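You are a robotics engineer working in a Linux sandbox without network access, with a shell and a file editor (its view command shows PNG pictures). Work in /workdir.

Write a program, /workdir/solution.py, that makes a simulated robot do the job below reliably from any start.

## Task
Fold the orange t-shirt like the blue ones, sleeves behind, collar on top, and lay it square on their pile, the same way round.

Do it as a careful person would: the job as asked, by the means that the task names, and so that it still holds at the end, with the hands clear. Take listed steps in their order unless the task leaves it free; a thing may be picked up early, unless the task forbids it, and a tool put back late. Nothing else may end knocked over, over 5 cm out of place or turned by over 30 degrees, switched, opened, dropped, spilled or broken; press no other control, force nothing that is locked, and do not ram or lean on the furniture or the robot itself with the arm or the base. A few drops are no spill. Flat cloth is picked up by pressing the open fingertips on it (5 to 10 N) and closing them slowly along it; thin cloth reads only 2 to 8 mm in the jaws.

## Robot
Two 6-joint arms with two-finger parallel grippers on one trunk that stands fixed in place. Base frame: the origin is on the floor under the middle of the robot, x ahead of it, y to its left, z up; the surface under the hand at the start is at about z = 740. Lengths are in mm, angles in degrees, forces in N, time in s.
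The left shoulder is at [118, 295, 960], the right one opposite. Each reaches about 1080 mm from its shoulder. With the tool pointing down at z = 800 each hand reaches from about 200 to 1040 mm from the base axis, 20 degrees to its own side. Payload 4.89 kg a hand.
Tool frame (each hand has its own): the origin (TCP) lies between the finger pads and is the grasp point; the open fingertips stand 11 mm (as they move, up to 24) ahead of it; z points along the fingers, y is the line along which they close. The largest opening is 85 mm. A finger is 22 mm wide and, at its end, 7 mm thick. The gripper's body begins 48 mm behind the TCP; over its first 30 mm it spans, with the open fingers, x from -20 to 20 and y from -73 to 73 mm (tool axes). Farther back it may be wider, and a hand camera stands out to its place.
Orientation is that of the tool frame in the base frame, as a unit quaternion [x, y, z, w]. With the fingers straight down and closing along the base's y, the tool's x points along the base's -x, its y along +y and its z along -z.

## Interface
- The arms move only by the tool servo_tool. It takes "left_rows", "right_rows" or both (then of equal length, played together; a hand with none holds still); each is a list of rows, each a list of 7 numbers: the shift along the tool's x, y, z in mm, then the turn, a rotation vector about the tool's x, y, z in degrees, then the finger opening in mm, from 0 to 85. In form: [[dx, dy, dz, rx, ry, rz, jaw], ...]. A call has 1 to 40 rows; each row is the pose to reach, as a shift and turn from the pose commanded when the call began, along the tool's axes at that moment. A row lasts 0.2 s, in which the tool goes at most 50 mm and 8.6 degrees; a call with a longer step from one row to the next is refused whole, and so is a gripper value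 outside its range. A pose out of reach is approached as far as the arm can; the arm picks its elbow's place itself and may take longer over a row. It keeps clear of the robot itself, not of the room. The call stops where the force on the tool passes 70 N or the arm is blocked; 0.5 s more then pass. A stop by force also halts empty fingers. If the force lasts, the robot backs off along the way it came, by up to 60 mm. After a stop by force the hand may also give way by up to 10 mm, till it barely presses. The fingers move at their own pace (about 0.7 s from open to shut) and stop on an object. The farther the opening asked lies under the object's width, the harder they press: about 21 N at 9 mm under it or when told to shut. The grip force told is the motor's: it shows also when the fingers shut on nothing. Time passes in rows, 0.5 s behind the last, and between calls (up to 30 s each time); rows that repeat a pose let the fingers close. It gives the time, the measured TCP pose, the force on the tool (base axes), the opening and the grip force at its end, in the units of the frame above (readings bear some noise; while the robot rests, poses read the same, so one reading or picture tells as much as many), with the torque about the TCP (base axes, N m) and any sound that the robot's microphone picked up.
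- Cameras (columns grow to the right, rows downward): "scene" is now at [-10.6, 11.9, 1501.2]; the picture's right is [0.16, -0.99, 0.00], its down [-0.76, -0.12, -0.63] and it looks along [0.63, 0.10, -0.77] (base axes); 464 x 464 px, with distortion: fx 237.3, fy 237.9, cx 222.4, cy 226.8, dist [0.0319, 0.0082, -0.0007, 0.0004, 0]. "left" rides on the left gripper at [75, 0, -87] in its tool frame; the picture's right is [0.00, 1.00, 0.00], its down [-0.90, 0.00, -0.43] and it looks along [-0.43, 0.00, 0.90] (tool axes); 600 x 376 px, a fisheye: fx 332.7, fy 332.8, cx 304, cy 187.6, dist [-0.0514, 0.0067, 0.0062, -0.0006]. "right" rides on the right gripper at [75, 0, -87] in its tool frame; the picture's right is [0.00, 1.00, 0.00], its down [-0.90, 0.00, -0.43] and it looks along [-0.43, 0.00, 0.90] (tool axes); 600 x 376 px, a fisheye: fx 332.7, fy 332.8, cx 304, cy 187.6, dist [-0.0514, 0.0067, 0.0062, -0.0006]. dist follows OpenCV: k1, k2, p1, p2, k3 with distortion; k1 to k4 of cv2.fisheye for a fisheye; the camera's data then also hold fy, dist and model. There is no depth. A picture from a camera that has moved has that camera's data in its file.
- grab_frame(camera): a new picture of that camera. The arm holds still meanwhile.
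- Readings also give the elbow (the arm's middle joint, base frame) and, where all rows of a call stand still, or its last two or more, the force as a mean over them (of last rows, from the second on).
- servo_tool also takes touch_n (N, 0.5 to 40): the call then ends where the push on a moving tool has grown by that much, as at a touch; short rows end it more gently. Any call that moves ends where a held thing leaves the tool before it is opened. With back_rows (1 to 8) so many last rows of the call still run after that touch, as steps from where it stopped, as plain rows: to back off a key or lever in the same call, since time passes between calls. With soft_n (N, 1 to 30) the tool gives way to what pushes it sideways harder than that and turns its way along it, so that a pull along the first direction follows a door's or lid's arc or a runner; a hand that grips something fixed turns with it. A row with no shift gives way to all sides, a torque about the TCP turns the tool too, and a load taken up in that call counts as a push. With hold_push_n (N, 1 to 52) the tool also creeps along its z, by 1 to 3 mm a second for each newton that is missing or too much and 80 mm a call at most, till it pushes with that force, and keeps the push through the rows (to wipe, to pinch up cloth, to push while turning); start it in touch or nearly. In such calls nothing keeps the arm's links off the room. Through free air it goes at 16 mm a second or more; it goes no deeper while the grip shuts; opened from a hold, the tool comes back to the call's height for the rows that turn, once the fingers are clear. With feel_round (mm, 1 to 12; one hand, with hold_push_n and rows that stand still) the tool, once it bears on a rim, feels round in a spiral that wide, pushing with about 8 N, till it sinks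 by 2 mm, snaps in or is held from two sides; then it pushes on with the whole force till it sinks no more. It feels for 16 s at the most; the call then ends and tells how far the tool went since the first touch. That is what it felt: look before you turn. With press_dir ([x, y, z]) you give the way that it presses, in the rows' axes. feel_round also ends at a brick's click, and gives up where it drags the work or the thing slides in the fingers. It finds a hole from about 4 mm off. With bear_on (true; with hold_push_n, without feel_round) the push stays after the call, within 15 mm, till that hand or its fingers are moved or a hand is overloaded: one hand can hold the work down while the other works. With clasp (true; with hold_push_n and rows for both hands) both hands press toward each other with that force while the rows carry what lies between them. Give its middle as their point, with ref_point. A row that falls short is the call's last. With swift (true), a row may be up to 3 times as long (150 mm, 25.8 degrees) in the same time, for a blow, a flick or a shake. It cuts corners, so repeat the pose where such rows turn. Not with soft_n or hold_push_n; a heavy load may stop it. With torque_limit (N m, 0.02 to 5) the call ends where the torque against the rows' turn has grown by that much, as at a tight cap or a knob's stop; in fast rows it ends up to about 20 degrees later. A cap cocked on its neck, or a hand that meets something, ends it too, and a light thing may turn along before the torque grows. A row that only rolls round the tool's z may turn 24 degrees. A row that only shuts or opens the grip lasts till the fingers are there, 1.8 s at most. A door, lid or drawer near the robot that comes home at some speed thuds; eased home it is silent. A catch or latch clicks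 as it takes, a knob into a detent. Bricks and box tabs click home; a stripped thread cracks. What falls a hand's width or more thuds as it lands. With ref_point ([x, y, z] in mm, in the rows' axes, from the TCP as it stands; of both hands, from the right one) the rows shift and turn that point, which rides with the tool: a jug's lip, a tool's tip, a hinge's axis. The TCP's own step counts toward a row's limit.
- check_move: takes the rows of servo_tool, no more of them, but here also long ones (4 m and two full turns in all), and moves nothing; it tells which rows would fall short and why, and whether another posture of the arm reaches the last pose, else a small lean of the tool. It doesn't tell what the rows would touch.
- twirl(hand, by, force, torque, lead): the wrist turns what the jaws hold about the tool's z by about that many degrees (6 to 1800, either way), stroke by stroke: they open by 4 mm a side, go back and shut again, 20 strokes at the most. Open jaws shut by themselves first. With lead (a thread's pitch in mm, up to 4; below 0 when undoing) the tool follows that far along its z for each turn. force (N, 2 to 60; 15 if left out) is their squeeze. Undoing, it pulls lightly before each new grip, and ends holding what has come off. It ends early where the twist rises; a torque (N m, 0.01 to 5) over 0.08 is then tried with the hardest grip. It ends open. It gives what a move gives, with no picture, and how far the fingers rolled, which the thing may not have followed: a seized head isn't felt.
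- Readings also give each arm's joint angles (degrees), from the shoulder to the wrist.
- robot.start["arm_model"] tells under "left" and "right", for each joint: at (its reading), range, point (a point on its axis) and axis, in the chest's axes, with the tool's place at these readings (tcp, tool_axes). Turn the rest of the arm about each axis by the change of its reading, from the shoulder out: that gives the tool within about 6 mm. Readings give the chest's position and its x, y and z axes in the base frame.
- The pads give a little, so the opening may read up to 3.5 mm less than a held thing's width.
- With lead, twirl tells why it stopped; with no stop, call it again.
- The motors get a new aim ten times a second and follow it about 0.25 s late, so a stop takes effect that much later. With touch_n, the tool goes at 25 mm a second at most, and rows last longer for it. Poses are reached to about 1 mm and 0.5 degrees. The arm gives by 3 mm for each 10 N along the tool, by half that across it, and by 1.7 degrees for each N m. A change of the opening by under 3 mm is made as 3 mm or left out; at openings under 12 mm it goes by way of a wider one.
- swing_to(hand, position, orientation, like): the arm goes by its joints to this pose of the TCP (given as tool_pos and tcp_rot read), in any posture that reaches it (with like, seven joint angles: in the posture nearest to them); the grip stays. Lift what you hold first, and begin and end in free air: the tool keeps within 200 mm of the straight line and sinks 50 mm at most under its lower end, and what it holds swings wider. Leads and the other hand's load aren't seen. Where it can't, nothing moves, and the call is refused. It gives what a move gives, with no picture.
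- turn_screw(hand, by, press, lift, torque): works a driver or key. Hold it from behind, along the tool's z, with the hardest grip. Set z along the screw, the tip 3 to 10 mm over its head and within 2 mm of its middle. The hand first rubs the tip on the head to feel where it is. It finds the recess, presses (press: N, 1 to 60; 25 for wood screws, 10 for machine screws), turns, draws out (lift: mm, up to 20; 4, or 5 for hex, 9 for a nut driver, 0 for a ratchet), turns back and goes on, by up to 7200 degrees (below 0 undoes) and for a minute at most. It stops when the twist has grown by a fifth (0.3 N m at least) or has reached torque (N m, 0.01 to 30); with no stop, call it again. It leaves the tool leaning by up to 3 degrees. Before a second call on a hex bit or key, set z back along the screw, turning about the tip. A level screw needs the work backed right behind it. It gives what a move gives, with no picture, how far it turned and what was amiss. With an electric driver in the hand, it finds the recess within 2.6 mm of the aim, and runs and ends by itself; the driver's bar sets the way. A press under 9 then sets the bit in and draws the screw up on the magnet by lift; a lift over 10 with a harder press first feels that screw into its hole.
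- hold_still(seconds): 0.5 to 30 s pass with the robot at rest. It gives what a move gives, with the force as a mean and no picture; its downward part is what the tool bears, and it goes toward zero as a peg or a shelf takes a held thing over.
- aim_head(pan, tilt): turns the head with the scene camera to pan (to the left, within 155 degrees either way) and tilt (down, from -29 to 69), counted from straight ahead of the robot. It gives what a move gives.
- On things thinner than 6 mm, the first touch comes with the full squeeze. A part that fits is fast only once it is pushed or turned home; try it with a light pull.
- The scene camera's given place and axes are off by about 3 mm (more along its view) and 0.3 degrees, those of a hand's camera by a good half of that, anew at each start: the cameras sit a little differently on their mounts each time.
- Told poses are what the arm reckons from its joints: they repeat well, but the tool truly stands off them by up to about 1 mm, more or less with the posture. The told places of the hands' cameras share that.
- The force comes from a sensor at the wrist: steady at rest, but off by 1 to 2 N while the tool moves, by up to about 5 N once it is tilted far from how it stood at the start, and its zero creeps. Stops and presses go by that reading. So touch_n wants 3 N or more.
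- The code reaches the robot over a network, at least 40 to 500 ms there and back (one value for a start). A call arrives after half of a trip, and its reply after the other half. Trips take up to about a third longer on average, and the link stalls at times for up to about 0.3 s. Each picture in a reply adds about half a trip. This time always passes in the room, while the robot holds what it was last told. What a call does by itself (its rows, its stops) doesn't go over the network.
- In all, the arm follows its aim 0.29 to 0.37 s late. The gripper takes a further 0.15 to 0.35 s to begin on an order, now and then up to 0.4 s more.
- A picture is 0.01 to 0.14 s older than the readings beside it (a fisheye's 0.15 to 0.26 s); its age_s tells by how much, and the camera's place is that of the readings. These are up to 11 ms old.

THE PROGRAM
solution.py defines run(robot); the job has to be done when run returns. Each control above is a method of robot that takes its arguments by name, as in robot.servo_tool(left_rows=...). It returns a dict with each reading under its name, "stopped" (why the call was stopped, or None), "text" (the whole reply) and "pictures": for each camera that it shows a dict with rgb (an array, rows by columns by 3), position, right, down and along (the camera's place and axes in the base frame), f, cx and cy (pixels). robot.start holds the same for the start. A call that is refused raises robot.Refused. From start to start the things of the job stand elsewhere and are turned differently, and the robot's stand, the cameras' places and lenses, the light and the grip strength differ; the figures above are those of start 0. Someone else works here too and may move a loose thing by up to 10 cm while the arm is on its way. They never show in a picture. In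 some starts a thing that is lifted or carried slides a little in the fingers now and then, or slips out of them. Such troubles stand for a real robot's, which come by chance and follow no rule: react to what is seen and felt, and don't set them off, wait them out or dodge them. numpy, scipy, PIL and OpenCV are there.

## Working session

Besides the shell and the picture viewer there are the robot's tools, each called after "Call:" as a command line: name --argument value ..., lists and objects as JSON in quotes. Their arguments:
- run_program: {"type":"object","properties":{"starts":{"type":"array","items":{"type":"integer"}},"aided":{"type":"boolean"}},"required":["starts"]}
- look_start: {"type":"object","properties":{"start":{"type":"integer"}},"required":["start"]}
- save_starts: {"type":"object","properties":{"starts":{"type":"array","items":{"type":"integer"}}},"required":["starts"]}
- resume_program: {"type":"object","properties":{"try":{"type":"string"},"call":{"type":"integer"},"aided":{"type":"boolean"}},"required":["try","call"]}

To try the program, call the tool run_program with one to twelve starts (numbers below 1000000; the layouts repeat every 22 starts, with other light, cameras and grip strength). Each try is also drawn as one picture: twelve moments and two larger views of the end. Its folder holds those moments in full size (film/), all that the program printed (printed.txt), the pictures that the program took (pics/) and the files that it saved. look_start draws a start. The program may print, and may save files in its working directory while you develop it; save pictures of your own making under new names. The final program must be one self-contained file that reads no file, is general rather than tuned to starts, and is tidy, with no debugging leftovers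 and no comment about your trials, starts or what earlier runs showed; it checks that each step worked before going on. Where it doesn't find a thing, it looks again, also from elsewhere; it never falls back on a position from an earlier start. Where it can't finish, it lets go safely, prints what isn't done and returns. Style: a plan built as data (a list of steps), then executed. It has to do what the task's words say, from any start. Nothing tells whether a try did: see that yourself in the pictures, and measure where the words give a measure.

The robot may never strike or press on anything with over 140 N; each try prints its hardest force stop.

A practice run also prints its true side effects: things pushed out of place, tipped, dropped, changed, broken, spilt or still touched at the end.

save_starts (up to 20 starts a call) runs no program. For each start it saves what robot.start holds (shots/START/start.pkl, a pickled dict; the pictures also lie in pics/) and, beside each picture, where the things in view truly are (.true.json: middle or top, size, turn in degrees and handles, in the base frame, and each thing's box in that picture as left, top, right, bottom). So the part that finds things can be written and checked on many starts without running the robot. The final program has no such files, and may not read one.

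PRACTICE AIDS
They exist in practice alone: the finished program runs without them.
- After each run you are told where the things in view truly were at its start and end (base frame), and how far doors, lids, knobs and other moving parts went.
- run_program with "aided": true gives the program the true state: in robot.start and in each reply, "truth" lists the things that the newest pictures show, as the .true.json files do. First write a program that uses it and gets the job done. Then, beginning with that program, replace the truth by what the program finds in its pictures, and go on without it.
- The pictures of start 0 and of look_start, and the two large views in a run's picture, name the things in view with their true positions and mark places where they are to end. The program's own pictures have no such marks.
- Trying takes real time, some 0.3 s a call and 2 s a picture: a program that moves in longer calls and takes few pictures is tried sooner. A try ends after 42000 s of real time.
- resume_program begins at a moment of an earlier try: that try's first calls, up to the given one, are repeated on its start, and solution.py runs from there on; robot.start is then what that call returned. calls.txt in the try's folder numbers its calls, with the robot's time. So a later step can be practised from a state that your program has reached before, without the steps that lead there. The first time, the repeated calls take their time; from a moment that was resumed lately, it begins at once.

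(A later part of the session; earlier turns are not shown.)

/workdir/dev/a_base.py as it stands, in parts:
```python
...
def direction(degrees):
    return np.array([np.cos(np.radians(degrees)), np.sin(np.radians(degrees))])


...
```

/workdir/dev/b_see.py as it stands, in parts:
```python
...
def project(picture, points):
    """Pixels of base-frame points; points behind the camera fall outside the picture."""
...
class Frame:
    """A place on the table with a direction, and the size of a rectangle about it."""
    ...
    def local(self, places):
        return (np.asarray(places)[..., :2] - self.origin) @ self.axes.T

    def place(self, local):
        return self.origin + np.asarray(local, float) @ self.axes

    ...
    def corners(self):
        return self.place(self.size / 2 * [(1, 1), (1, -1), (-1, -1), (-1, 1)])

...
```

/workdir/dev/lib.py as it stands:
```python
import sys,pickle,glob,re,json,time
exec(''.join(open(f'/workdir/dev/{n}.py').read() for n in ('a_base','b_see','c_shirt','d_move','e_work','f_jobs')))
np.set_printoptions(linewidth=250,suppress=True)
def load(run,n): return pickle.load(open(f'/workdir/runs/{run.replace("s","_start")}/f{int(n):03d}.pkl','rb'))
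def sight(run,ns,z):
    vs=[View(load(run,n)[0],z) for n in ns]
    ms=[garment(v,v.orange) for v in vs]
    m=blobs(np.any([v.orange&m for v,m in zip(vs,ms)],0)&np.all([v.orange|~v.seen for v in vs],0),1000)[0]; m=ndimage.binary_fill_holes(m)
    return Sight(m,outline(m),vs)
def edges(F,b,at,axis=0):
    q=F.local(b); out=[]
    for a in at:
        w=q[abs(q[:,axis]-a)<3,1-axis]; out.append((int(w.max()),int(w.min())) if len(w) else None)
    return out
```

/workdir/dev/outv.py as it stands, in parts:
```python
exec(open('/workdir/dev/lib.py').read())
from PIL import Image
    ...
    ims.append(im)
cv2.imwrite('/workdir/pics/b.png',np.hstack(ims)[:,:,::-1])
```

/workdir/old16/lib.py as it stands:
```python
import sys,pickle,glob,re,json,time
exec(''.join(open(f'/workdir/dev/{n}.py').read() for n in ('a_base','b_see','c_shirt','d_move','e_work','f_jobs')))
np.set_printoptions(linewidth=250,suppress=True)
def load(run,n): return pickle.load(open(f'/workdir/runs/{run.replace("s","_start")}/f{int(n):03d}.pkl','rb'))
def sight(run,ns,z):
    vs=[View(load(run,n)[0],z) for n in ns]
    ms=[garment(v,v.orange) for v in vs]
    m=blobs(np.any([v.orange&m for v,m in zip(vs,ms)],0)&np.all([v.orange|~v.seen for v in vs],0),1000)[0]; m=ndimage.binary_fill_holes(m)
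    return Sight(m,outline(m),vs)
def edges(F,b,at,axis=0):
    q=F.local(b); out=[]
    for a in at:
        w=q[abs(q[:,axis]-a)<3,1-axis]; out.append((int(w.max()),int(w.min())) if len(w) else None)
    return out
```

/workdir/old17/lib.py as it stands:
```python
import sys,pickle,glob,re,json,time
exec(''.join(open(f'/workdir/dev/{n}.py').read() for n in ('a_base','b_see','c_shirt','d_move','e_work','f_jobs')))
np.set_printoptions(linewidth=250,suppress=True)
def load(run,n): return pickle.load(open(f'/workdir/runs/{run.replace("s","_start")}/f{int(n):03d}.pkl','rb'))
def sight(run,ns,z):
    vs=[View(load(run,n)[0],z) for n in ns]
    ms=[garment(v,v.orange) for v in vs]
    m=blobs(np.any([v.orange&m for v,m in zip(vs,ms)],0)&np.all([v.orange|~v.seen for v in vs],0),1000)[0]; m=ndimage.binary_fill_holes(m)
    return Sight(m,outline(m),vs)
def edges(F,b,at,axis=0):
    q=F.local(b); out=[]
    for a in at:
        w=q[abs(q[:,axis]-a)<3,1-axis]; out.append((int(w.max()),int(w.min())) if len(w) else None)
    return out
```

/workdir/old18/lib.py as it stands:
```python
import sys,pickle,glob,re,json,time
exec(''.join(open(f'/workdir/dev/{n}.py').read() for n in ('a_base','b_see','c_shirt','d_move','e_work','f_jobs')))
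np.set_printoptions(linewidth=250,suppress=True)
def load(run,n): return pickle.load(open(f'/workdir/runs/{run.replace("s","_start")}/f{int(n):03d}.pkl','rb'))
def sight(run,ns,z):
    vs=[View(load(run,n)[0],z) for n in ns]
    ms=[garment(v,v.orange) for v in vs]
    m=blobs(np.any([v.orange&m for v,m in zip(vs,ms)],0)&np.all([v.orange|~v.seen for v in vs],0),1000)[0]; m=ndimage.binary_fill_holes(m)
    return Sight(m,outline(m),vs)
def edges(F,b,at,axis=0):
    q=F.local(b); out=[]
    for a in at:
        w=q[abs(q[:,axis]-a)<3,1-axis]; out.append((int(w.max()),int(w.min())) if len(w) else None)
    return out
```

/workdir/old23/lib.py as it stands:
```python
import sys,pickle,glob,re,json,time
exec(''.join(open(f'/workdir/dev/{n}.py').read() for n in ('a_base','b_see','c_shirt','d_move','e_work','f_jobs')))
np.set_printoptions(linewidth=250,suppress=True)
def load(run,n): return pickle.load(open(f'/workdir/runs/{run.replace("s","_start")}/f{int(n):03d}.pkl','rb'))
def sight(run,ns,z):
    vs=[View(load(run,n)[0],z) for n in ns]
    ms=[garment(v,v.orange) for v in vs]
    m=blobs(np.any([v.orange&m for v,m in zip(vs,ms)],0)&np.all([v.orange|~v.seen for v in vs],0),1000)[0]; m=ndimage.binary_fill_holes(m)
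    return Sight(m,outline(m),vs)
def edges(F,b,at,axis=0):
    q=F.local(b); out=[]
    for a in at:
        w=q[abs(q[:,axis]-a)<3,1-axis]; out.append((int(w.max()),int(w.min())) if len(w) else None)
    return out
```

```bash
cd /workdir && cat dev/g_plan.py | head -330
```

```text
# ---------------------------------------------------------------- the table and the pile

FULL_REACH = 1082.0
NEAT = 20.0


def survey(work):
    view, shirt, pile = work.search()
    work.table = find_table(view, shirt | pile)
    work.whereabouts, work.pile_top = MAP_PLACES[shirt].mean(0), TABLE_Z + 40
    work.measure_pile(MAP_PLACES[pile].mean(0))
    note("table", work.table.origin.round(), work.table.size.round(), "pile", work.pile.origin.round(), round(heading(work.pile.ahead), 1), work.pile.size.round(), work.pile_top)


def check_survey(work):
    if work.table.depth(work.pile.origin) < 0:
        raise Setback("the pile does not seem to be on the table")


def pile_within_reach(work):
    """The pile's rectangle, slid along one of its axes if a hand cannot reach over its collar end."""
    spots = [work.pile.place((work.pile.size[0] / 2 - 10, side * FOLD_SPOT)) for side in (1, -1)]
    to_base = max((work.arm[h].base[:2] - spot for h, spot in zip(HANDS, spots)), key=np.linalg.norm)
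    short, way = np.linalg.norm(to_base) - FULL_REACH, work.pile.axis_along(to_base)
    if short < 0:
        return work.pile
    return Frame(work.pile.origin + (short + 20) / (way @ unit(to_base)) * way, work.pile.ahead, work.pile.size)


def draw_pile_near(work):
    work.measure_pile(work.pile.origin)
    before, goal = work.pile, pile_within_reach(work)
    if goal is not before:
        work.push_pile(goal.origin - before.origin)
        work.measure_pile(goal.origin)
        work.pile_drawn += work.pile.origin - before.origin
        note("drawn", (goal.origin - before.origin).round(), (work.pile.origin - before.origin).round(), round(heading(work.pile.ahead) - heading(before.ahead), 1), work.pile.size.round())


def check_reach(work):
    if pile_within_reach(work) is not work.pile:
        raise Setback("the pile is beyond the reach of one hand")


# ---------------------------------------------------------------- opening the shirt out

def misses(border, places):
    return cKDTree(border).query(places)[0]


def shirt_frame(work):
    """The shirt's frame if enough of it lies open to tell, else None."""
    sight = work.sight or work.look()
    misfit, shirt = (0.0, fit_pattern(sight.border, pattern(), work.shirt.ahead, work.on_table)) if work.shirt else find_shoulder(sight.border)
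    stray = np.sum(sight.mask & ~grown(filled(shirt.place(WHOLE_SHIRT)), 40)) / sight.mask.sum()
    note("shoulder", round(misfit, 1), round(stray, 3), misses(sight.border, shirt.place([SEAM, COLLAR, COLLAR * MIRROR, SEAM * MIRROR])).round())
    return shirt if misfit < 6 and stray < 0.08 else None


def free_shoulders(work):
    """The shirt's frame if its collar and both shoulders lie open on the table, else None."""
    shirt = shirt_frame(work)
    if shirt:
        marks = shirt.place([SEAM, COLLAR, COLLAR * MIRROR, SEAM * MIRROR])
        if misses(work.sight.border, marks).max() < (18 if work.shirt else 45) and work.pile.depth(marks).max() < -12:
            return shirt
    return None


def face_up(sight, shirt):
    chest = shirt.between((-250, -90), (-120, 90)).depth(MAP_PLACES) > 0
    return max(np.sum(ink(view, sight.mask) & chest) for view in sight.views) * CELL**2 > 600


def strain(work, pairs, orders=(HANDS, HANDS[::-1])):
    """A rough measure of how hard it is for the hands to be at these pairs of places."""
    def one(hand, places):
        away = np.linalg.norm(places - work.arm[hand].base[:2], axis=1)
        return (np.maximum(away - 780, 0) / 140) ** 3 + (np.maximum(400 - away, 0) / 90) ** 3 + np.maximum(away - 1070, 0)

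    return min(np.sum(one(a, pairs[:, 0]) + one(b, pairs[:, 1])) for a, b in orders)


def overhang(work, places):
    """How far places stand out over the table's near edge."""
    return -work.table.local(places)[..., 0].min() - work.table.size[0] / 2


def free_places(work, shape, borne, cost):
    """Frames, all unlike, in which a shape fits beside the pile with the points `borne` on the table; the cheapest first."""
    rim, found, beds = resample(np.vstack([shape, shape[:1]]), 25.0), [], []
    room = work.table.between(-work.table.size / 2 - (200, 0), work.table.size / 2)
    for from_edge, from_pile, angle in product(range(100, 520, 15), range(200, 620, 12), range(0, 360, 10)):
        ahead = direction(heading(work.table.ahead) + angle)
        bed = Frame(work.open_place(from_edge, from_pile) - rim[:, 0].mean() * ahead, ahead)
        if min(work.table.depth(bed.place(borne)).min(), room.depth(bed.place(shape)).min()) > 12 and work.pile.depth(bed.place(rim)).max() < -8:
            found.append(bed)
    for bed in sorted(found, key=cost):
        if len(beds) < 28 and all(np.linalg.norm(bed.origin - b.origin) > 50 or bed.ahead @ b.ahead < 0.97 for b in beds):
            beds.append(bed)
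    return beds


def fetch(work):
    """Takes the shirt by its middle off the pile, or from wherever it lies awkwardly, to the free part of the table."""
    places, depth = MAP_PLACES[work.sight.mask], CELL * ndimage.distance_transform_edt(work.sight.mask)[work.sight.mask]
    place = places[np.argmax(np.minimum(depth, abs(work.pile.depth(places))))]
    z, goal = work.surface_under(place), work.open_place(230, 300, 520)
    track = [pose(place, z + 150), pose((place + goal) / 2, z + 500), pose(goal, z + 500), pose(goal + 100 * work.table.left, TABLE_Z + 110, jaw=60)]
    paths = paths_of(work.plan([(Pinch(place, work.table.left, 44.0, either_way(30, 60, 90), z), track)]), "the shirt")
    work.pinch(paths, heaped=True)
    work.bring(part(paths, 2, -3), [30, 60, 60, 60])
    work.let_go(paths)
    work.whereabouts, work.tried = goal, []


def draw_out(work, corners):
    """Lifts the shirt by a corner and draws it over the table, so that the opposite corner trails behind; gives the pinch."""
    for corner, from_edge in product(corners, (170, 110, 60)):
        pinch = corner_pinch(corner, 15.0, 40.0)
        track = [pose(work.open_place(from_edge, s, 480), TABLE_Z + z) for s, z in ((130, 400), (60, 630), (100, 560), (380, 300), (700, 80))]
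        paths = work.plan_pinches({"left": (pinch, [pose(pinch.place, TABLE_Z + 70)] + track)})[1]
        if paths:
            work.pinch(paths)
            work.bring(part(paths, 2, 5), [35, 70, 70])
            work.whereabouts = work.open_place(170, 300, 480)
            work.bring(part(paths, 5))
            return pinch._replace(place=work.at["left"][:2], line=direction(heading(pinch.line) + work.at["left"][3] - paths["left"][1][3]))
    return None


def trailing_corners(work):
    sight = work.look()
    away = np.linalg.norm(sight.border - work.at["left"][:2], axis=1)
    return corners_of(sight, 24, away / 1500 - np.maximum(away.max() - 60 - away, 0) / 100)[:3]


def spread(work, pinches):
    """Stretches the shirt between two corners and lays it down; tells whether they were within reach."""
    gap, middle = min(np.linalg.norm(pinches[0].place - pinches[1].place), 440), (pinches[0].place + pinches[1].place) / 2
    lines = {h: heading(pinch.line) for h, pinch in zip(HANDS, pinches)}
    hang, lay = [(-360, 390, 0)], [(-360, 345, 0), (-45, 40, 0), (0, 12, 40)]
    ends = np.array([[(0, 250), (0, -250)], [(-360, 250), (-360, -250)]])

    def handiness(bed):
        return strain(work, bed.place(ends), [HANDS]) + 2 * (1 - bed.ahead @ work.table.ahead)

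    def tracks(bed, gap, stations):
        return {h: [pose(bed.place((at, side * gap / 2)), TABLE_Z + z, wrap(heading(side * bed.ahead) - 25 * side - lines[h]), jaw=jaw)
                    for at, z, jaw in stations] for h, side in zip(HANDS, (1, -1))}

    shape = np.array([(20, 270), (-360, 230), (-360, -230), (20, -270)])
    for bed in free_places(work, shape, shape, handiness)[:5]:
        lifted = bridged([[pose(pinch.place + 8 * unit(middle - pinch.place), TABLE_Z + 80)] + track
                          for pinch, track in zip(pinches, tracks(bed, gap, hang).values())], 0)
        paths = work.plan_pinches({h: (None if h in work.holding else pinch, track + tracks(bed, 500, lay)[h])
                                   for h, pinch, track in zip(HANDS, pinches, lifted)})[1]
        if paths:
            break
    else:
        return False
    note("spread", bed.origin.round(), round(heading(bed.ahead)))
    work.pinch(paths)
    work.bring(part(paths, 2, 6), [35, 70, 70, 70])
    for _ in range(10):
        lines = {h: lines[h] + work.at[h][3] - paths[h][1][3] for h in HANDS}
        pull = (work.force("right") - work.force("left"))[:2] @ bed.left / 2
        if pull > 1.5 or gap > 510:
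            break
        gap += 35 if pull < 0.7 else 20
        paths = work.plan_onward(tracks(bed, gap, hang))
        work.bring(part(paths, 2))
    note("gap", round(gap), round(pull, 1))
    gap = min(gap - np.clip(4 * pull, 0, 30), 510)
    paths = work.plan_onward(*(tracks(bed, gap - slack, lay) for slack in (0, 12, 30, 60)))
    work.bring(part(paths, 2, -3), [45, 55, 30])
    work.tried = [work.at[h][:2] for h in HANDS]
    work.let_go(paths)
    work.whereabouts = bed.place((-150, 0))
    return True


def holds(work):
    """The pairs of corners (for the left and the right hand) and the single corners to open the shirt by, the best first.

    The sleeve that the left hand holds decides which face comes up; corners that have just been held lead nowhere new.
    """
    sight, shirt = work.sight or work.look(), shirt_frame(work)
    corners = [c for c in corners_of(sight, 40) if work.pile.depth(c.place) < -40 and work.table.depth(c.place) > 10]
    sharp = sorted((c for c in corners if c.bluntness < 0.37), key=lambda c: -c.place @ work.table.left)
    openness = sight.mask.sum() * CELL**2 / cv2.contourArea(WHOLE_SHIRT.astype(np.float32))

    def near(corner, places):
        return any(np.linalg.norm(corner.place - place) < 120 for place in places)

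    def at(mark, side):
        return [c for c in sharp if near(c, [shirt.place(mark * (1, side))])]

    def span(pair):
        return np.linalg.norm(pair[0].place - pair[1].place)

    def on_a_cuff(corner):
        return openness > 0.3 and corner.bluntness < 0.38 and near(corner, [c.place for c in sharp if c is not corner])

    pairs, leading = combinations(sharp, 2) if openness > 0.55 else [], []
    if shirt and openness > 0.55:
        side = 1 if face_up(sight, shirt) else -1
        leading = [c for c in at(SLEEVE_TIP, side) if not near(c, work.tried[:1])]
        pairs = product(leading, at(HEM, -side))
    pairs = [pair for pair in pairs if span(pair) > 430 and not all(near(c, work.tried) for c in pair)]
    note("area", sight.mask.sum() * 4, openness > 0.55, [c.place.round().tolist() for c in leading], len(pairs))
    return (sorted(pairs, key=lambda pair: (near(pair[0], work.tried), span(pair)), reverse=True),
            leading + sorted((c for c in corners if not near(c, work.tried)), key=on_a_cuff, reverse=True))


def open_out(work):
    """Spreads the shirt between two far corners; held by a sleeve and the hem, it lays its collar open."""
    if not work.spoilt and free_shoulders(work):
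        return
    pairs, singles = holds(work)
    work.shirt, work.on_pile, work.spoilt = None, False, False
    if any(spread(work, [corner_pinch(c, 13.0) for c in pair]) for pair in pairs):
        return
    held = draw_out(work, singles)
    if held is None:
        fetch(work)
    elif not any(spread(work, (held, corner_pinch(c))) for c in trailing_corners(work)):
        raise Setback("the trailing corner is out of reach")


def check_open(work):
    snap((work.sight or work.look()).views[0], "open", [], [work.sight.border], work.sight.mask)
    if not free_shoulders(work):
        raise Setback("the collar does not lie open yet")


# ---------------------------------------------------------------- laying it flat and folding it

def near_side(work, bed):
    return 1 if bed.left @ work.table.ahead < 0 else -1


def pulled_near(work, bed):
    """The bed with its near fold line along the table's near edge, or None if it does not lie that way."""
    side = near_side(work, bed)
    if side * bed.ahead @ work.table.left < 0.9:
        return None
    from_pile = (bed.place((HEM[0] / 2, 0)) - work.open_place(0, 0)) @ work.table.left
    middle = work.open_place(work.pile.size[1] / 2 - 5, max(from_pile, 30 - HEM[0] / 2))
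    return Frame(middle - HEM[0] / 2 * side * work.table.left, side * work.table.left)


def beds_for(work, arriving):
    """Frames in which to lay the shirt flat, the handiest first; `arriving` is the way it would point without a turn."""
    hem, hold = HEM[0], top_edge(SHOULDER_SPOTS[0])
    laying, halving = ([(p, p * MIRROR) for p in np.array(points)] for points in ([hold, (hem - LAY_DRAGS[0], hold[1])], [(0, 80), (hem, 80)]))
    borne, rim, later_pile = np.array([HEM, (-135, 225)]), resample(WHOLE_SHIRT, 25.0), pile_within_reach(work)
    packet = Frame((hem / 4, 0), (1, 0), work.pile.size).rim()[::12]
    orders = [order for order, sign in ((HANDS, 1), (HANDS[::-1], -1)) if sign * arriving[0] > -0.4]

    def handiness(bed):
        near = np.array([[SLEEVE_TIP, HEM]]) * (1, near_side(work, bed))
        later = min(more + strain(work, b.place(near * MIRROR)) + strain(work, b.place(halving)) for more, b in ((0, bed), (4, pulled_near(work, bed))) if b)
        return (0.5 * strain(work, bed.place(laying), orders) + strain(work, bed.place(near)) + later
                + 0.1 * max(overhang(work, bed.place(WHOLE_SHIRT)) + 12, 0) + 0.1 * max(work.pile.depth(bed.place(rim)).max() + 30, 0)
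                + 0.3 * max(later_pile.depth(bed.place(packet)).max() + 20, 0) + 4 * max(bed.ahead @ work.pile.ahead - 0.5, 0))

    return free_places(work, np.vstack([WHOLE_SHIRT[:9], (hem - 15, 0), WHOLE_SHIRT[9:]]), np.vstack([borne, borne * MIRROR]), handiness)


def plan_carry(work, packet, border):
    plans = (work.plan(pile_jobs(packet, border, pile_within_reach(work), work.pile_top, drag)) for drag in PILE_DRAGS)
    return next((plan for plan in plans if plan[1]), (np.inf, None))


def plan_side(work, jobs):
    """A side's fold as (cost, paths): with both hands at once, or else beginning with the hem alone."""
    cost, paths = work.plan(jobs)
    if paths or len(jobs) == 1:
        return cost, paths
    hem, sleeve = (work.plan([job]) for job in jobs)
    return 150 + hem[0] + sleeve[0], hem[1]


def folding_cost(work, bed):
    """What the folds and the way to the pile would cost from that bed, and the nearer bed if it pays to pull the shirt there."""
    w, side, best = work.pile.size[1] / 2, near_side(work, bed), (np.inf, None)
    for pulled in dict.fromkeys((None, pulled_near(work, bed))):
        then, total = pulled or bed, 25.0 if pulled else 0.0
        packet = then.between((HEM[0] / 2, -w), (0, w))
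        for plan in (partial(plan_side, work, side_jobs(then, work.on_table(then.place(pattern()), FINGER_ROOM), -side, w)),
                     partial(work.plan, half_jobs(then, then.place(pattern(w, w)), w)),
                     partial(plan_side, work, side_jobs(bed, work.on_table(bed.place(pattern()), FINGER_ROOM), side, w, pulled)),
                     partial(plan_carry, work, packet, packet.rim())):
            if total < best[0]:
                total += plan()[0]
        best = min(best, (total, pulled), key=lambda b: b[0])
    return best


def lay_flat(work):
    shirt = free_shoulders(work)
    if not shirt:
        raise Spoilt("the shoulders do not lie open")
    best, turned = (np.inf, None, None), face_up(work.sight, shirt)
    spot = SHOULDER_SPOTS[work.lays % len(SHOULDER_SPOTS)]
    work.lays += 1
    for rank, bed in enumerate(beds_for(work, -shirt.ahead if turned else shirt.ahead)):
        if best[0] < 55 + 12 * rank:
            break
        for drag in LAY_DRAGS:
            cost, paths = work.plan(shoulder_jobs(shirt, work.sight.border, bed, turned, spot, drag))
            if paths:
                break
        cost += LAY_DRAGS[0] - drag + 0.8 * max(overhang(work, bed.place(WHOLE_SHIRT)) + 12, 0)
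        if cost < best[0]:
            best = min(best, (cost + folding_cost(work, bed)[0], paths, bed), key=lambda b: b[0])
        note("bed", bed.origin.round(), round(heading(bed.ahead)), round(cost, 1), round(best[0], 1), turned)
    paths, bed = paths_of(best, "lay the shirt flat"), best[2]
    work.pinch(paths)
    work.bring(part(paths, 2, 6), [30, 60, 60, 60])
    work.bring(part(paths, 6, -3), [45, 55, 55, 30])
    work.let_go(paths)
    work.shirt, work.whereabouts, work.near_side, work.tried = bed, bed.place((HEM[0] / 2, 0)), near_side(work, bed), []


def locate(work, *folds):
    """Fits the pattern, with one of these numbers of sides folded in, to the shirt as it lies; gives its border."""
    border, w, fits = (work.sight or work.look()).border, work.pile.size[1] / 2, []
    for count in folds:
```

```bash
cd /workdir && sed -n 330,520p dev/g_plan.py; grep -n "grab\|Setback" runs/023_start2005/calls.txt | wc -l; ls runs/023_start2005/pics | grep png | tr '\n' ' '; cat runs/023_start2012/printed.txt
```

```text
    for count in folds:
        shape = pattern(*[w if count > 0 else np.inf, w if count > 1 else np.inf][::work.near_side])
        frame = fit_pattern(border, shape, work.shirt.ahead, work.on_table)
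        fits.append((np.percentile(misses(border, work.on_table(frame.place(resample(shape, 8.0)))), 60), frame))
    misfit, work.shirt = min(fits, key=lambda fit: fit[0])
    if misfit > 16:
        raise Spoilt("the shirt has lost its shape")
    return border


def check_flat(work):
    border = locate(work, 0)
    top, body = ([p * m for p in np.array(points) for m in (1, MIRROR)] for points in (
        [COLLAR, top_edge(110)], [(-300, HEM[1]), (-430, HEM[1]), (HEM[0], 120), (HEM[0], 40)]))
    note("flat", misses(border, work.shirt.place(top)).round(), misses(border, work.shirt.place(body)).round())
    snap(work.sight.views[0], "flat", [], [work.shirt.place(pattern())], work.sight.mask)
    if face_up(work.sight, work.shirt):
        raise Setback("the shirt lies face up")
    if any(misses(border, work.on_table(work.shirt.place(marks))).max() > most for marks, most in ((top, 22), (body, 30))):
        raise Setback("the shirt does not lie flat")


def fold(work, plan, purpose):
    note("cost", round(plan[0], 1), plan[1] and [(h[0], p[1, 3:6].round().tolist(), p[-4, 3:6].round().tolist()) for h, p in plan[1].items()])
    paths = paths_of(plan, purpose)
    work.pinch(paths)
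    work.bring(part(paths, 2, -3), 40.0)
    work.let_go(paths)


def left_to_fold(work, count, bed=None):
    border = work.on_table((work.sight or work.look()).border, FINGER_ROOM)
    return side_jobs(work.shirt, border, work.near_side * (1, -1)[count - 1], work.pile.size[1] / 2, bed)


def fold_side(work, count):
    if not work.sight:
        locate(work, count - 1, count)
    bed = folding_cost(work, work.shirt)[1] if count == 1 and len(left_to_fold(work, count)) == 2 else None
    jobs = left_to_fold(work, count, bed)
    if jobs:
        fold(work, plan_side(work, jobs), "fold the side in")
    work.shirt = bed or work.shirt
    work.whereabouts = work.shirt.place((HEM[0] / 2, 0))


def check_side(work, count):
    locate(work, count)
    note("side", [[round(work.shirt.local(crossing(work.shirt, work.sight.border, 0, -at, side))[1]) for at in range(60, 470, 65)] for side in (1, -1)])
    snap(work.sight.views[0], "side", [], [work.shirt.place(pattern(*[work.pile.size[1] / 2] * 2))], work.sight.mask)
    if left_to_fold(work, count):
        raise Setback("something still sticks out at the side")


def fold_in_half(work):
    border = locate(work, 2)
    fold(work, work.plan(half_jobs(work.shirt, border, work.pile.size[1] / 2)), "fold the shirt in half")
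    work.whereabouts = work.shirt.place((HEM[0] / 4, 0))


def find_packet(work):
    """The rectangle of the folded shirt, with what hangs over the table's edge."""
    packet = box_of((work.sight or work.look(TABLE_Z + 12, above=True)).border, work.shirt.ahead)
    if overhang(work, packet.corners()[:2].mean(0)) > 0:
        return packet.between(-packet.size / 2, (-HEM[0] / 2 - packet.size[0] / 2, packet.size[1] / 2))
    return packet


def check_packet(work):
    packet = find_packet(work)
    note("packet", packet.size.round(), round(wrap(heading(packet.ahead) - heading(work.shirt.ahead)), 1))
    snap(work.sight.views[0], "half", [], [packet.rim()], work.sight.mask)
    if abs(packet.size - work.pile.size).max() > 40:
        raise Spoilt("the folded shirt is not the size of the blue ones")


# ---------------------------------------------------------------- onto the pile

def lay_on_pile(work):
    if work.on_pile:
        return
    packet = find_packet(work)
    plan = plan_carry(work, packet, work.sight.border)
    note("cost", round(plan[0], 1), plan[1] and [(h[0], p[1, 3:6].round().tolist(), p[-7, 3:6].round().tolist(), p[-4, 3:6].round().tolist()) for h, p in plan[1].items()])
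    paths = paths_of(plan, "lay the shirt on the pile")
    sides = [np.sign(work.pile.local(path[-4])[1]) for path in paths.values()]
    work.pinch(paths)
    work.bring(part(paths, 2, -7), [25] + [60] * 5)
    for _ in range(3):
        before = work.pile
        if not work.pile_has_moved([work.view(h, work.pile_top - 10) for h in HANDS]):
            break
        turn = wrap(heading(work.pile.ahead) - heading(before.ahead))
        paths = work.plan_onward(*(dict(zip(paths, pile_tracks(packet, work.pile, work.pile_top, sides, turn, drag))) for drag in PILE_DRAGS))
        work.bring(part(paths, 2, -7))
    work.bring(part(paths, -7, -3), [30, 40, 40, 20])
    work.let_go(paths)
    work.whereabouts, work.on_pile = work.pile.origin, True


def packet_on_pile(work):
    """The rectangle of the shirt on the pile, which must show its print."""
    sight = work.sight or work.look(work.pile_top + 14, above=True)
    packet = folded_frame(sight.views[0], sight.mask)
    snap(sight.views[0], "end", [], [work.pile.rim()], sight.mask)
    if packet is None:
        raise Spoilt("the shirt does not lie face up")
    return packet


def check_on_pile(work):
    """Compares the shirt with the blue ones, whose rounded ends measure a little short."""
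    packet, sight = packet_on_pile(work), work.sight
    work.pile_has_moved([View(sight.views[0].picture, work.pile_top - 10, work.balls())])
    model = Frame(work.pile.origin, work.pile.ahead, work.pile.size + (9, 3))
    edges = model.local(extent(model, sight.border).corners()) - model.local(model.corners())
    down, aside = print_place(sight.views[0], sight.mask, packet) - work.pile_print
    note("END size", (packet.size - model.size).round(), "ends", edges[[0, 2]].round().tolist(), "turn", round(heading(packet.ahead) - heading(work.pile.ahead), 1), "out", round(-fit_rectangle(sight.border).depth(sight.border).min()), "fill", round(sight.mask.sum() * 4 / packet.size.prod(), 2), "print", round(down), round(aside))
    if abs(edges).max() > NEAT or abs(wrap(heading(packet.ahead) - heading(model.ahead))) > 8:
        raise Spoilt("the shirt does not lie square on the pile")
    if abs(packet.size - model.size).max() > NEAT or fit_rectangle(sight.border).depth(sight.border).min() < -STICKING_OUT:
        raise Spoilt("the shirt has not kept its shape")
    if down > STICKING_OUT or abs(aside) > NEAT:
        raise Spoilt("the collar is not in the middle of the top edge")


def put_pile_back(work):
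    """Undoes the pushes on the pile; where the shirt covers the pile, the shirt shows how far it went."""
    if np.linalg.norm(work.pile_drawn) < NEAT:
        return
    before, way = work.pile, work.pile.axis_along(work.pile_drawn)
    shift = -(work.pile_drawn @ way) * way
    if work.on_pile:
        packet, work.whereabouts = packet_on_pile(work), before.origin + shift
        work.push_pile(shift)
        moved = packet_on_pile(work)
        work.pile = Frame(moved.place(packet.local(before.origin)), packet.axes @ before.ahead @ moved.axes, before.size)
    else:
        work.push_pile(shift)
        work.measure_pile(before.origin + shift)
    work.pile_drawn += work.pile.origin - before.origin
    note("back", work.pile_drawn.round())


def check_pile_back(work):
    if np.linalg.norm(work.pile_drawn) >= NEAT:
        raise Setback("the pile is not back in its place")
    if work.on_pile:
        check_on_pile(work)


# ---------------------------------------------------------------- the plan

# A step is tried so many times; if it has not worked by then, the work is taken up again at an earlier step, if any.
Step = namedtuple("Step", "name action check tries resume_at", defaults=(None,))
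AFRESH = "open the shirt out"

PLAN = [
    Step("find the table, the pile and the shirt", survey, check_survey, 3),
    Step(AFRESH, open_out, check_open, 25),
    Step("have the pile in its own place", put_pile_back, check_pile_back, 4),
    Step("lay the shirt flat, face down", lay_flat, check_flat, 4, AFRESH),
    Step("fold one side and its sleeve in", partial(fold_side, count=1), partial(check_side, count=1), 4, AFRESH),
    Step("fold the other side and its sleeve in", partial(fold_side, count=2), partial(check_side, count=2), 4, AFRESH),
    Step("fold the shirt in half", fold_in_half, check_packet, 3, AFRESH),
    Step("have the pile within reach of both hands", draw_pile_near, check_reach, 4),
    Step("lay the shirt square on the pile, collar on top", lay_on_pile, check_on_pile, 3, AFRESH),
    Step("leave the pile where it stood", put_pile_back, check_pile_back, 4, AFRESH),
]
LAST_FRESH_START, TIME_LIMIT = 480.0, 700.0


def run(robot):
    robot = dev_start(robot)
    work, names, index, tries = Worker(robot), [step.name for step in PLAN], 0, 0
    while index < len(PLAN):
        step = PLAN[index]
        try:
            step.action(work)
            step.check(work)
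            dev_spoil(index)
            index, tries = index + 1, 0
        except (Setback, robot.Refused) as setback:
            print(f"Setback ({step.name}): {setback}.")
            note("SETBACK", setback)
            work.free_hands()
            tries += 1
            stuck = tries == step.tries or isinstance(setback, Spoilt) and step.resume_at
            if stuck and step.resume_at and work.reading["t"] < LAST_FRESH_START:
                index, tries, work.spoilt, work.sight = names.index(step.resume_at), 0, True, None
            elif stuck or work.reading["t"] > TIME_LIMIT:
86
000_left.png 000_right.png 000_scene.png 005_scene.png 008_right.png 012_right.png 016_left.png 017_right.png 021_left.png 030_right.png 034_right.png 049_left.png 050_right.png 054_left.png 055_right.png 067_left.png 068_right.png 072_left.png 073_right.png 083_left.png 084_right.png 088_left.png 089_right.png 098_left.png 099_right.png 103_left.png 104_right.png 113_left.png 116_right.png 120_left.png 121_right.png 127_left.png 128_right.png 135_right.png 138_left.png 139_right.png 142_right.png 153_left.png 154_right.png 157_left.png 165_right.png 169_right.png 182_left.png 183_right.png 186_left.png 194_right.png 198_right.png 211_left.png 212_right.png 216_left.png 217_right.png 226_left.png 227_right.png 231_left.png 232_right.png 241_left.png 242_right.png 246_left.png 247_right.png 250_left.png 257_right.png 261_right.png 272_left.png 273_right.png 277_left.png 278_right.png 290_left.png 291_right.png 294_left.png 295_right.png 305_left.png 306_right.png 310_left.png 311_right.png 319_left.png 320_right.png 323_left.png 324_right.png 333_left.png 334_right.png 337_left.png 338_right.png 346_left.png 349_right.png 353_left.png 354_right.png 359_left.png 360_right.png 366_right.png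 Setback (lay the shirt flat, face down): the shirt does not lie flat.
Setback (lay the shirt flat, face down): the shoulders do not lie open.
Setback (open the shirt out): the collar does not lie open yet.
Setback (open the shirt out): the collar does not lie open yet.
Setback (open the shirt out): the collar does not lie open yet.
Setback (open the shirt out): the collar does not lie open yet.
Setback (open the shirt out): the collar does not lie open yet.
Setback (open the shirt out): the collar does not lie open yet.
Setback (open the shirt out): the collar does not lie open yet.
Setback (open the shirt out): the collar does not lie open yet.
Setback (open the shirt out): the collar does not lie open yet.
Setback (open the shirt out): the collar does not lie open yet.
Setback (open the shirt out): the collar does not lie open yet.
Setback (open the shirt out): the collar does not lie open yet.
Setback (fold the other side and its sleeve in): something still sticks out at the side.
Setback (lay the shirt square on the pile, collar on top): the shirt does not lie square on the pile.
Setback (open the shirt out): the collar does not lie open yet.
Setback (open the shirt out): the collar does not lie open yet.
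Setback (open the shirt out): the collar does not lie open yet.
Setback (fold the other side and its sleeve in): something still sticks out at the side.
```

```bash
cd /workdir && ls runs/023_start2012/pics | grep png | tr '\n' ' ' | cut -c 900-; cat > dev/midv.py <<'EOF'
exec(open('/workdir/dev/lib.py').read())
from PIL import Image
def pic(f):
    j=json.load(open(f[:-4]+'.json')); j=j.get('camera',j) if isinstance(j.get('camera'),dict) else j
    j['rgb']=np.array(Image.open(f).convert('RGB')); return j
run=sys.argv[1]; ims=[]; S=450
for a in sys.argv[2].split():
    s,x,y,t,n=a.split(':'); P=Frame((float(x),float(y)),direction(float(t)+90),(244,215))
    p=pic(sorted(glob.glob(f'/workdir/runs/{run}_start{s}/pics/{n}_*.png'))[-1])
    g=P.place(np.stack(np.meshgrid(*[np.linspace(200,-200,S)]*2,indexing='ij'),-1))
    im=cv2.remap(p['rgb'],project(p,np.dstack([g,np.full((S,S),792.)])),None,cv2.INTER_CUBIC)
    px=lambda q:((200-P.local(q))[...,::-1]*S/400).round().astype('i4')
    cv2.polylines(im,[px(P.corners())],True,(0,200,0),1)
    cv2.putText(im,s+':'+n,(4,16),0,.6,(0,0,160),1)
    ims.append(im)
cv2.imwrite('/workdir/pics/b.png',np.hstack(ims)[:,:,::-1])
EOF

```

```text
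42_left.png 343_right.png 346_left.png 354_right.png 357_right.png 372_left.png 373_right.png 376_left.png 383_right.png 387_right.png 399_left.png 400_right.png 404_left.png 405_right.png 414_left.png 415_right.png 419_left.png 420_right.png 428_left.png 429_right.png 432_right.png 440_left.png 441_right.png 445_right.png 453_left.png 454_right.png 457_left.png 458_right.png 466_right.png 469_right.png 478_right.png 481_right.png 484_left.png 485_right.png 490_left.png 491_right.png 497_right.png 501_left.png 502_right.png 505_right.png 514_left.png 515_right.png 518_left.png 526_right.png 529_right.png 541_left.png 542_right.png 545_left.png 553_right.png 556_right.png 568_left.png 569_right.png 572_left.png 580_right.png 583_right.png 595_left.png 596_right.png 603_right.png 607_left.png 608_right.png 611_left.png 612_right.png 621_left.png 622_right.png 626_left.png 627_right.png 635_left.png 636_right.png 639_right.png 647_left.png 648_right.png 651_right.png 659_left.png 660_right.png 663_left.png 664_right.png 673_right.png 676_right.png 684_right.png 687_right.png 690_left.png 691_right.png 696_left.png 697_right.png 703_right.png 711_right.png 
```

```bash
cd /workdir && python3 dev/midv.py 023 "2005:768:-369:-60:135 2005:768:-369:-60:366 2012:531:-521:-146:497 2012:531:-521:-146:703"
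```

```text
(no output)
```

View /workdir/pics/b.png

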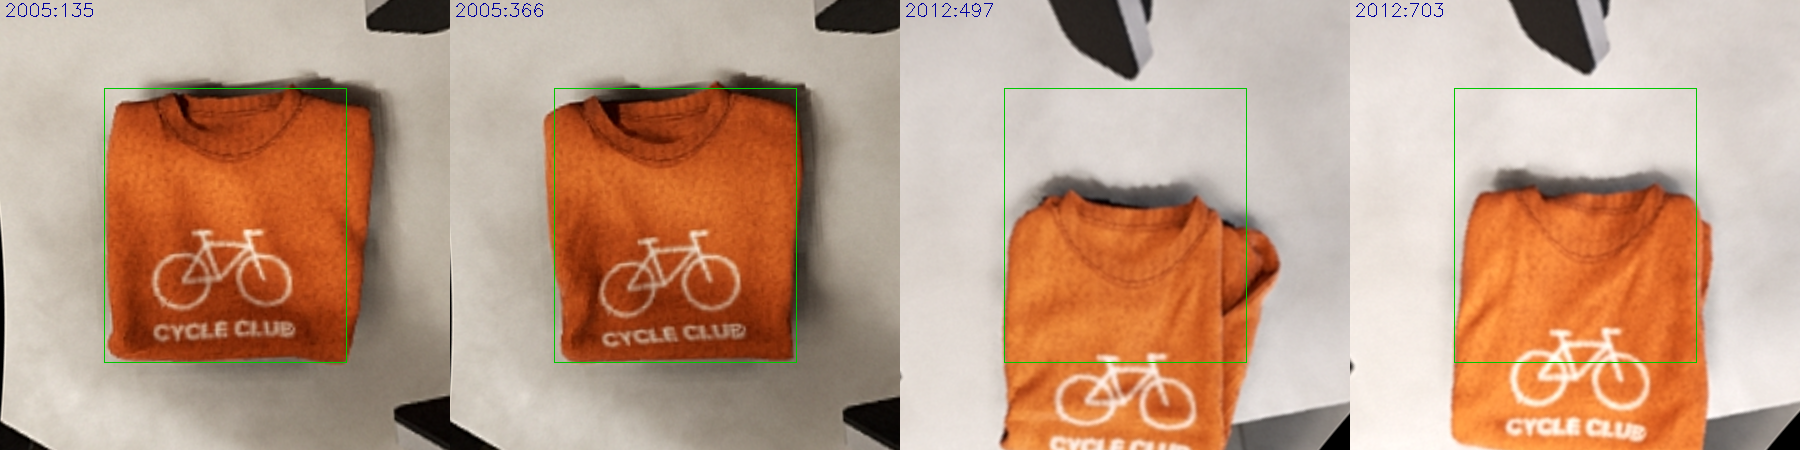

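Call:
run_program --starts '[2014,2015,2016,2017,2018,2019,2020,2021,2022,2023,2024,2025]'

```text
start 2014: the program ran to its end; ended at 263 s after 110 calls; force stops 0; side effects: none; picture: runs/024_start2014/film.png
truly, at the start (base frame, mm): orange t-shirt middle [476.0, -97.0, 770.0], its own corners (two of the hem, then the upper outer ends) [[406.0, -55.0, 742.0], [457.0, -121.0, 745.0], [440.0, -175.0, 741.0], [447.0, 4.0, 741.0]], the middle of its top edge [564.0, -148.0, 749.0], 18% lying open; folded blue t-shirt middle [597.0, -414.0, 771.0], turned -98.0 degrees; folded blue t-shirt middle [607.0, -419.0, 750.0], turned -101.0 degrees
truly, at the end (base frame, mm): orange t-shirt middle [588.0, -402.0, 796.0], its own corners (two of the hem, then the upper outer ends) [[690.0, -399.0, 791.0], [689.0, -431.0, 792.0], [586.0, -390.0, 798.0], [607.0, -402.0, 792.0]], the middle of its top edge [706.0, -422.0, 783.0], 27% lying open; folded blue t-shirt middle [596.0, -416.0, 771.0], turned -99.0 degrees; folded blue t-shirt middle [606.0, -420.0, 750.0], turned -102.0 degrees

start 2015: the program ran to its end; ended at 264 s after 110 calls; force stops 0; side effects: none; picture: runs/024_start2015/film.png
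truly, at the start (base frame, mm): orange t-shirt middle [448.0, 173.0, 770.0], its own corners (two of the hem, then the upper outer ends) [[369.0, 161.0, 742.0], [449.0, 142.0, 745.0], [471.0, 90.0, 741.0], [362.0, 233.0, 741.0]], the middle of its top edge [549.0, 190.0, 749.0], 18% lying open; folded blue t-shirt middle [398.0, -241.0, 771.0], turned -115.0 degrees; folded blue t-shirt middle [408.0, -237.0, 750.0], turned -117.0 degrees
truly, at the end (base frame, mm): orange t-shirt middle [396.0, -248.0, 794.0], its own corners (two of the hem, then the upper outer ends) [[491.0, -269.0, 797.0], [457.0, -358.0, 788.0], [457.0, -246.0, 799.0], [410.0, -288.0, 788.0]], the middle of its top edge [505.0, -303.0, 774.0], 28% lying open; folded blue t-shirt middle [398.0, -240.0, 771.0], turned -114.0 degrees; folded blue t-shirt middle [408.0, -236.0, 750.0], turned -117.0 degrees

start 2016: the program ran to its end; ended at 387 s after 154 calls; force stops 0; side effects: none; picture: runs/024_start2016/film.png
truly, at the start (base frame, mm): orange t-shirt middle [803.0, -79.0, 770.0], its own corners (two of the hem, then the upper outer ends) [[729.0, -49.0, 742.0], [789.0, -106.0, 745.0], [781.0, -163.0, 741.0], [759.0, 16.0, 741.0]], the middle of its top edge [899.0, -116.0, 749.0], 18% lying open; folded blue t-shirt middle [805.0, -302.0, 771.0], turned -85.0 degrees; folded blue t-shirt middle [818.0, -294.0, 750.0], turned -87.0 degrees
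truly, at the end (base frame, mm): orange t-shirt middle [798.0, -303.0, 797.0], its own corners (two of the hem, then the upper outer ends) [[897.0, -276.0, 792.0], [876.0, -343.0, 801.0], [854.0, -290.0, 796.0], [835.0, -330.0, 790.0]], the middle of its top edge [915.0, -288.0, 783.0], 26% lying open; folded blue t-shirt middle [804.0, -303.0, 771.0], turned -85.0 degrees; folded blue t-shirt middle [817.0, -295.0, 750.0], turned -88.0 degrees
Setback (lay the shirt flat, face down): the shirt does not lie flat.
Setback (lay the shirt flat, face down): the shoulders do not lie open.

start 2017: the program ran to its end; ended at 368 s after 136 calls; force stops 0; side effects: none; picture: runs/024_start2017/film.png
truly, at the start (base frame, mm): orange t-shirt middle [556.0, -95.0, 770.0], its own corners (two of the hem, then the upper outer ends) [[476.0, -83.0, 742.0], [548.0, -125.0, 745.0], [553.0, -181.0, 741.0], [490.0, -13.0, 741.0]], the middle of its top edge [657.0, -108.0, 749.0], 18% lying open; folded blue t-shirt middle [654.0, -383.0, 771.0], turned -68.0 degrees; folded blue t-shirt middle [662.0, -373.0, 750.0], turned -71.0 degrees
truly, at the end (base frame, mm): orange t-shirt middle [649.0, -380.0, 796.0], its own corners (two of the hem, then the upper outer ends) [[725.0, -322.0, 797.0], [756.0, -373.0, 790.0], [657.0, -345.0, 797.0], [650.0, -382.0, 794.0]], the middle of its top edge [769.0, -345.0, 778.0], 28% lying open; folded blue t-shirt middle [654.0, -383.0, 771.0], turned -68.0 degrees; folded blue t-shirt middle [662.0, -373.0, 750.0], turned -71.0 degrees
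Setback (open the shirt out): the collar does not lie open yet.

start 2018: the program ran to its end; ended at 298 s after 127 calls; force stops 0; side effects: none; picture: runs/024_start2018/film.png
truly, at the start (base frame, mm): orange t-shirt middle [614.0, 14.0, 770.0], its own corners (two of the hem, then the upper outer ends) [[535.0, 27.0, 742.0], [606.0, -16.0, 745.0], [611.0, -72.0, 741.0], [551.0, 97.0, 741.0]], the middle of its top edge [715.0, -1.0, 749.0], 18% lying open; folded blue t-shirt middle [615.0, -305.0, 771.0], turned -77.0 degrees; folded blue t-shirt middle [625.0, -292.0, 750.0], turned -79.0 degrees
truly, at the end (base frame, mm): orange t-shirt middle [608.0, -310.0, 795.0], its own corners (two of the hem, then the upper outer ends) [[698.0, -223.0, 788.0], [711.0, -308.0, 790.0], [648.0, -305.0, 792.0], [648.0, -338.0, 794.0]], the middle of its top edge [731.0, -283.0, 782.0], 27% lying open; folded blue t-shirt middle [615.0, -305.0, 771.0], turned -77.0 degrees; folded blue t-shirt middle [625.0, -292.0, 750.0], turned -79.0 degrees
Setback (open the shirt out): the collar does not lie open yet.

start 2019: the program ran to its end; ended at 266 s after 110 calls; force stops 0; side effects: none; picture: runs/024_start2019/film.png
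truly, at the start (base frame, mm): orange t-shirt middle [436.0, 105.0, 770.0], its own corners (two of the hem, then the upper outer ends) [[358.0, 124.0, 742.0], [425.0, 76.0, 745.0], [425.0, 19.0, 741.0], [380.0, 193.0, 741.0]], the middle of its top edge [535.0, 81.0, 749.0], 18% lying open; folded blue t-shirt middle [463.0, -179.0, 771.0], turned -120.0 degrees; folded blue t-shirt middle [473.0, -176.0, 750.0], turned -123.0 degrees
truly, at the end (base frame, mm): orange t-shirt middle [459.0, -180.0, 796.0], its own corners (two of the hem, then the upper outer ends) [[561.0, -195.0, 786.0], [519.0, -285.0, 796.0], [466.0, -177.0, 791.0], [466.0, -210.0, 792.0]], the middle of its top edge [558.0, -240.0, 784.0], 27% lying open; folded blue t-shirt middle [463.0, -179.0, 771.0], turned -120.0 degrees; folded blue t-shirt middle [473.0, -176.0, 750.0], turned -123.0 degrees

start 2020: the program ran to its end; ended at 272 s after 110 calls; force stops 0; side effects: none; picture: runs/024_start2020/film.png
truly, at the start (base frame, mm): orange t-shirt middle [811.0, 129.0, 770.0], its own corners (two of the hem, then the upper outer ends) [[742.0, 171.0, 742.0], [791.0, 104.0, 745.0], [774.0, 50.0, 741.0], [783.0, 230.0, 741.0]], the middle of its top edge [898.0, 76.0, 749.0], 18% lying open; folded blue t-shirt middle [826.0, -300.0, 771.0], turned -63.0 degrees; folded blue t-shirt middle [832.0, -292.0, 750.0], turned -65.0 degrees
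truly, at the end (base frame, mm): orange t-shirt middle [817.0, -300.0, 795.0], its own corners (two of the hem, then the upper outer ends) [[869.0, -228.0, 800.0], [921.0, -274.0, 789.0], [842.0, -266.0, 807.0], [855.0, -301.0, 801.0]], the middle of its top edge [926.0, -246.0, 783.0], 29% lying open; folded blue t-shirt middle [825.0, -300.0, 771.0], turned -63.0 degrees; folded blue t-shirt middle [832.0, -292.0, 750.0], turned -65.0 degrees

start 2021: the program ran to its end; ended at 257 s after 110 calls; force stops 0; side effects: none; picture: runs/024_start2021/film.png
truly, at the start (base frame, mm): orange t-shirt middle [634.0, -26.0, 770.0], its own corners (two of the hem, then the upper outer ends) [[562.0, 8.0, 742.0], [618.0, -52.0, 745.0], [607.0, -108.0, 741.0], [596.0, 71.0, 741.0]], the middle of its top edge [727.0, -68.0, 749.0], 18% lying open; folded blue t-shirt middle [630.0, -305.0, 771.0], turned -62.0 degrees; folded blue t-shirt middle [637.0, -296.0, 750.0], turned -65.0 degrees
truly, at the end (base frame, mm): orange t-shirt middle [628.0, -306.0, 796.0], its own corners (two of the hem, then the upper outer ends) [[705.0, -252.0, 789.0], [729.0, -286.0, 788.0], [637.0, -286.0, 804.0], [660.0, -326.0, 797.0]], the middle of its top edge [732.0, -248.0, 781.0], 25% lying open; folded blue t-shirt middle [630.0, -306.0, 771.0], turned -63.0 degrees; folded blue t-shirt middle [637.0, -298.0, 750.0], turned -66.0 degrees

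start 2022: the program ran to its end; ended at 265 s after 110 calls; force stops 0; side effects: none; picture: runs/024_start2022/film.png
truly, at the start (base frame, mm): orange t-shirt middle [439.0, -54.0, 770.0], its own corners (two of the hem, then the upper outer ends) [[363.0, -30.0, 742.0], [427.0, -82.0, 745.0], [423.0, -139.0, 741.0], [388.0, 38.0, 741.0]], the middle of its top edge [537.0, -83.0, 749.0], 18% lying open; folded blue t-shirt middle [455.0, -336.0, 771.0], turned -65.0 degrees; folded blue t-shirt middle [462.0, -328.0, 750.0], turned -67.0 degrees
truly, at the end (base frame, mm): orange t-shirt middle [449.0, -331.0, 794.0], its own corners (two of the hem, then the upper outer ends) [[510.0, -210.0, 794.0], [563.0, -323.0, 788.0], [464.0, -277.0, 795.0], [505.0, -320.0, 791.0]], the middle of its top edge [570.0, -299.0, 780.0], 29% lying open; folded blue t-shirt middle [455.0, -338.0, 771.0], turned -66.0 degrees; folded blue t-shirt middle [462.0, -329.0, 750.0], turned -69.0 degrees

start 2023: the program ran to its end; ended at 261 s after 110 calls; force stops 0; side effects: none; picture: runs/024_start2023/film.png
truly, at the start (base frame, mm): orange t-shirt middle [606.0, -41.0, 770.0], its own corners (two of the hem, then the upper outer ends) [[535.0, -4.0, 742.0], [589.0, -66.0, 745.0], [576.0, -122.0, 741.0], [572.0, 58.0, 741.0]], the middle of its top edge [698.0, -86.0, 749.0], 18% lying open; folded blue t-shirt middle [617.0, -291.0, 771.0], turned -104.0 degrees; folded blue t-shirt middle [627.0, -293.0, 750.0], turned -107.0 degrees
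truly, at the end (base frame, mm): orange t-shirt middle [610.0, -298.0, 796.0], its own corners (two of the hem, then the upper outer ends) [[718.0, -295.0, 792.0], [705.0, -369.0, 790.0], [627.0, -315.0, 799.0], [625.0, -326.0, 791.0]], the middle of its top edge [721.0, -332.0, 783.0], 27% lying open; folded blue t-shirt middle [617.0, -291.0, 771.0], turned -104.0 degrees; folded blue t-shirt middle [627.0, -293.0, 750.0], turned -107.0 degrees

start 2024: the program ran to its end; ended at 266 s after 114 calls; force stops 0; side effects: none; picture: runs/024_start2024/film.png
truly, at the start (base frame, mm): orange t-shirt middle [573.0, 126.0, 770.0], its own corners (two of the hem, then the upper outer ends) [[492.0, 127.0, 742.0], [569.0, 95.0, 745.0], [582.0, 40.0, 741.0], [497.0, 199.0, 741.0]], the middle of its top edge [675.0, 126.0, 749.0], 18% lying open; folded blue t-shirt middle [569.0, -215.0, 771.0], turned -65.0 degrees; folded blue t-shirt middle [576.0, -207.0, 750.0], turned -68.0 degrees
truly, at the end (base frame, mm): orange t-shirt middle [572.0, -221.0, 795.0], its own corners (two of the hem, then the upper outer ends) [[641.0, -149.0, 786.0], [681.0, -267.0, 786.0], [619.0, -179.0, 809.0], [595.0, -241.0, 787.0]], the middle of its top edge [685.0, -169.0, 773.0], 28% lying open; folded blue t-shirt middle [568.0, -217.0, 771.0], turned -66.0 degrees; folded blue t-shirt middle [576.0, -208.0, 750.0], turned -69.0 degrees

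start 2025: the program ran to its end; ended at 287 s after 110 calls; force stops 0; side effects: none; picture: runs/024_start2025/film.png
truly, at the start (base frame, mm): orange t-shirt middle [494.0, -121.0, 770.0], its own corners (two of the hem, then the upper outer ends) [[416.0, -103.0, 742.0], [484.0, -150.0, 745.0], [485.0, -207.0, 741.0], [436.0, -34.0, 741.0]], the middle of its top edge [594.0, -143.0, 749.0], 18% lying open; folded blue t-shirt middle [487.0, -505.0, 771.0], turned -94.0 degrees; folded blue t-shirt middle [496.0, -506.0, 750.0], turned -97.0 degrees
truly, at the end (base frame, mm): orange t-shirt middle [478.0, -496.0, 797.0], its own corners (two of the hem, then the upper outer ends) [[570.0, -491.0, 789.0], [571.0, -512.0, 791.0], [494.0, -481.0, 799.0], [505.0, -543.0, 807.0]], the middle of its top edge [596.0, -500.0, 783.0], 26% lying open; folded blue t-shirt middle [485.0, -506.0, 771.0], turned -95.0 degrees; folded blue t-shirt middle [495.0, -507.0, 750.0], turned -98.0 degrees
```

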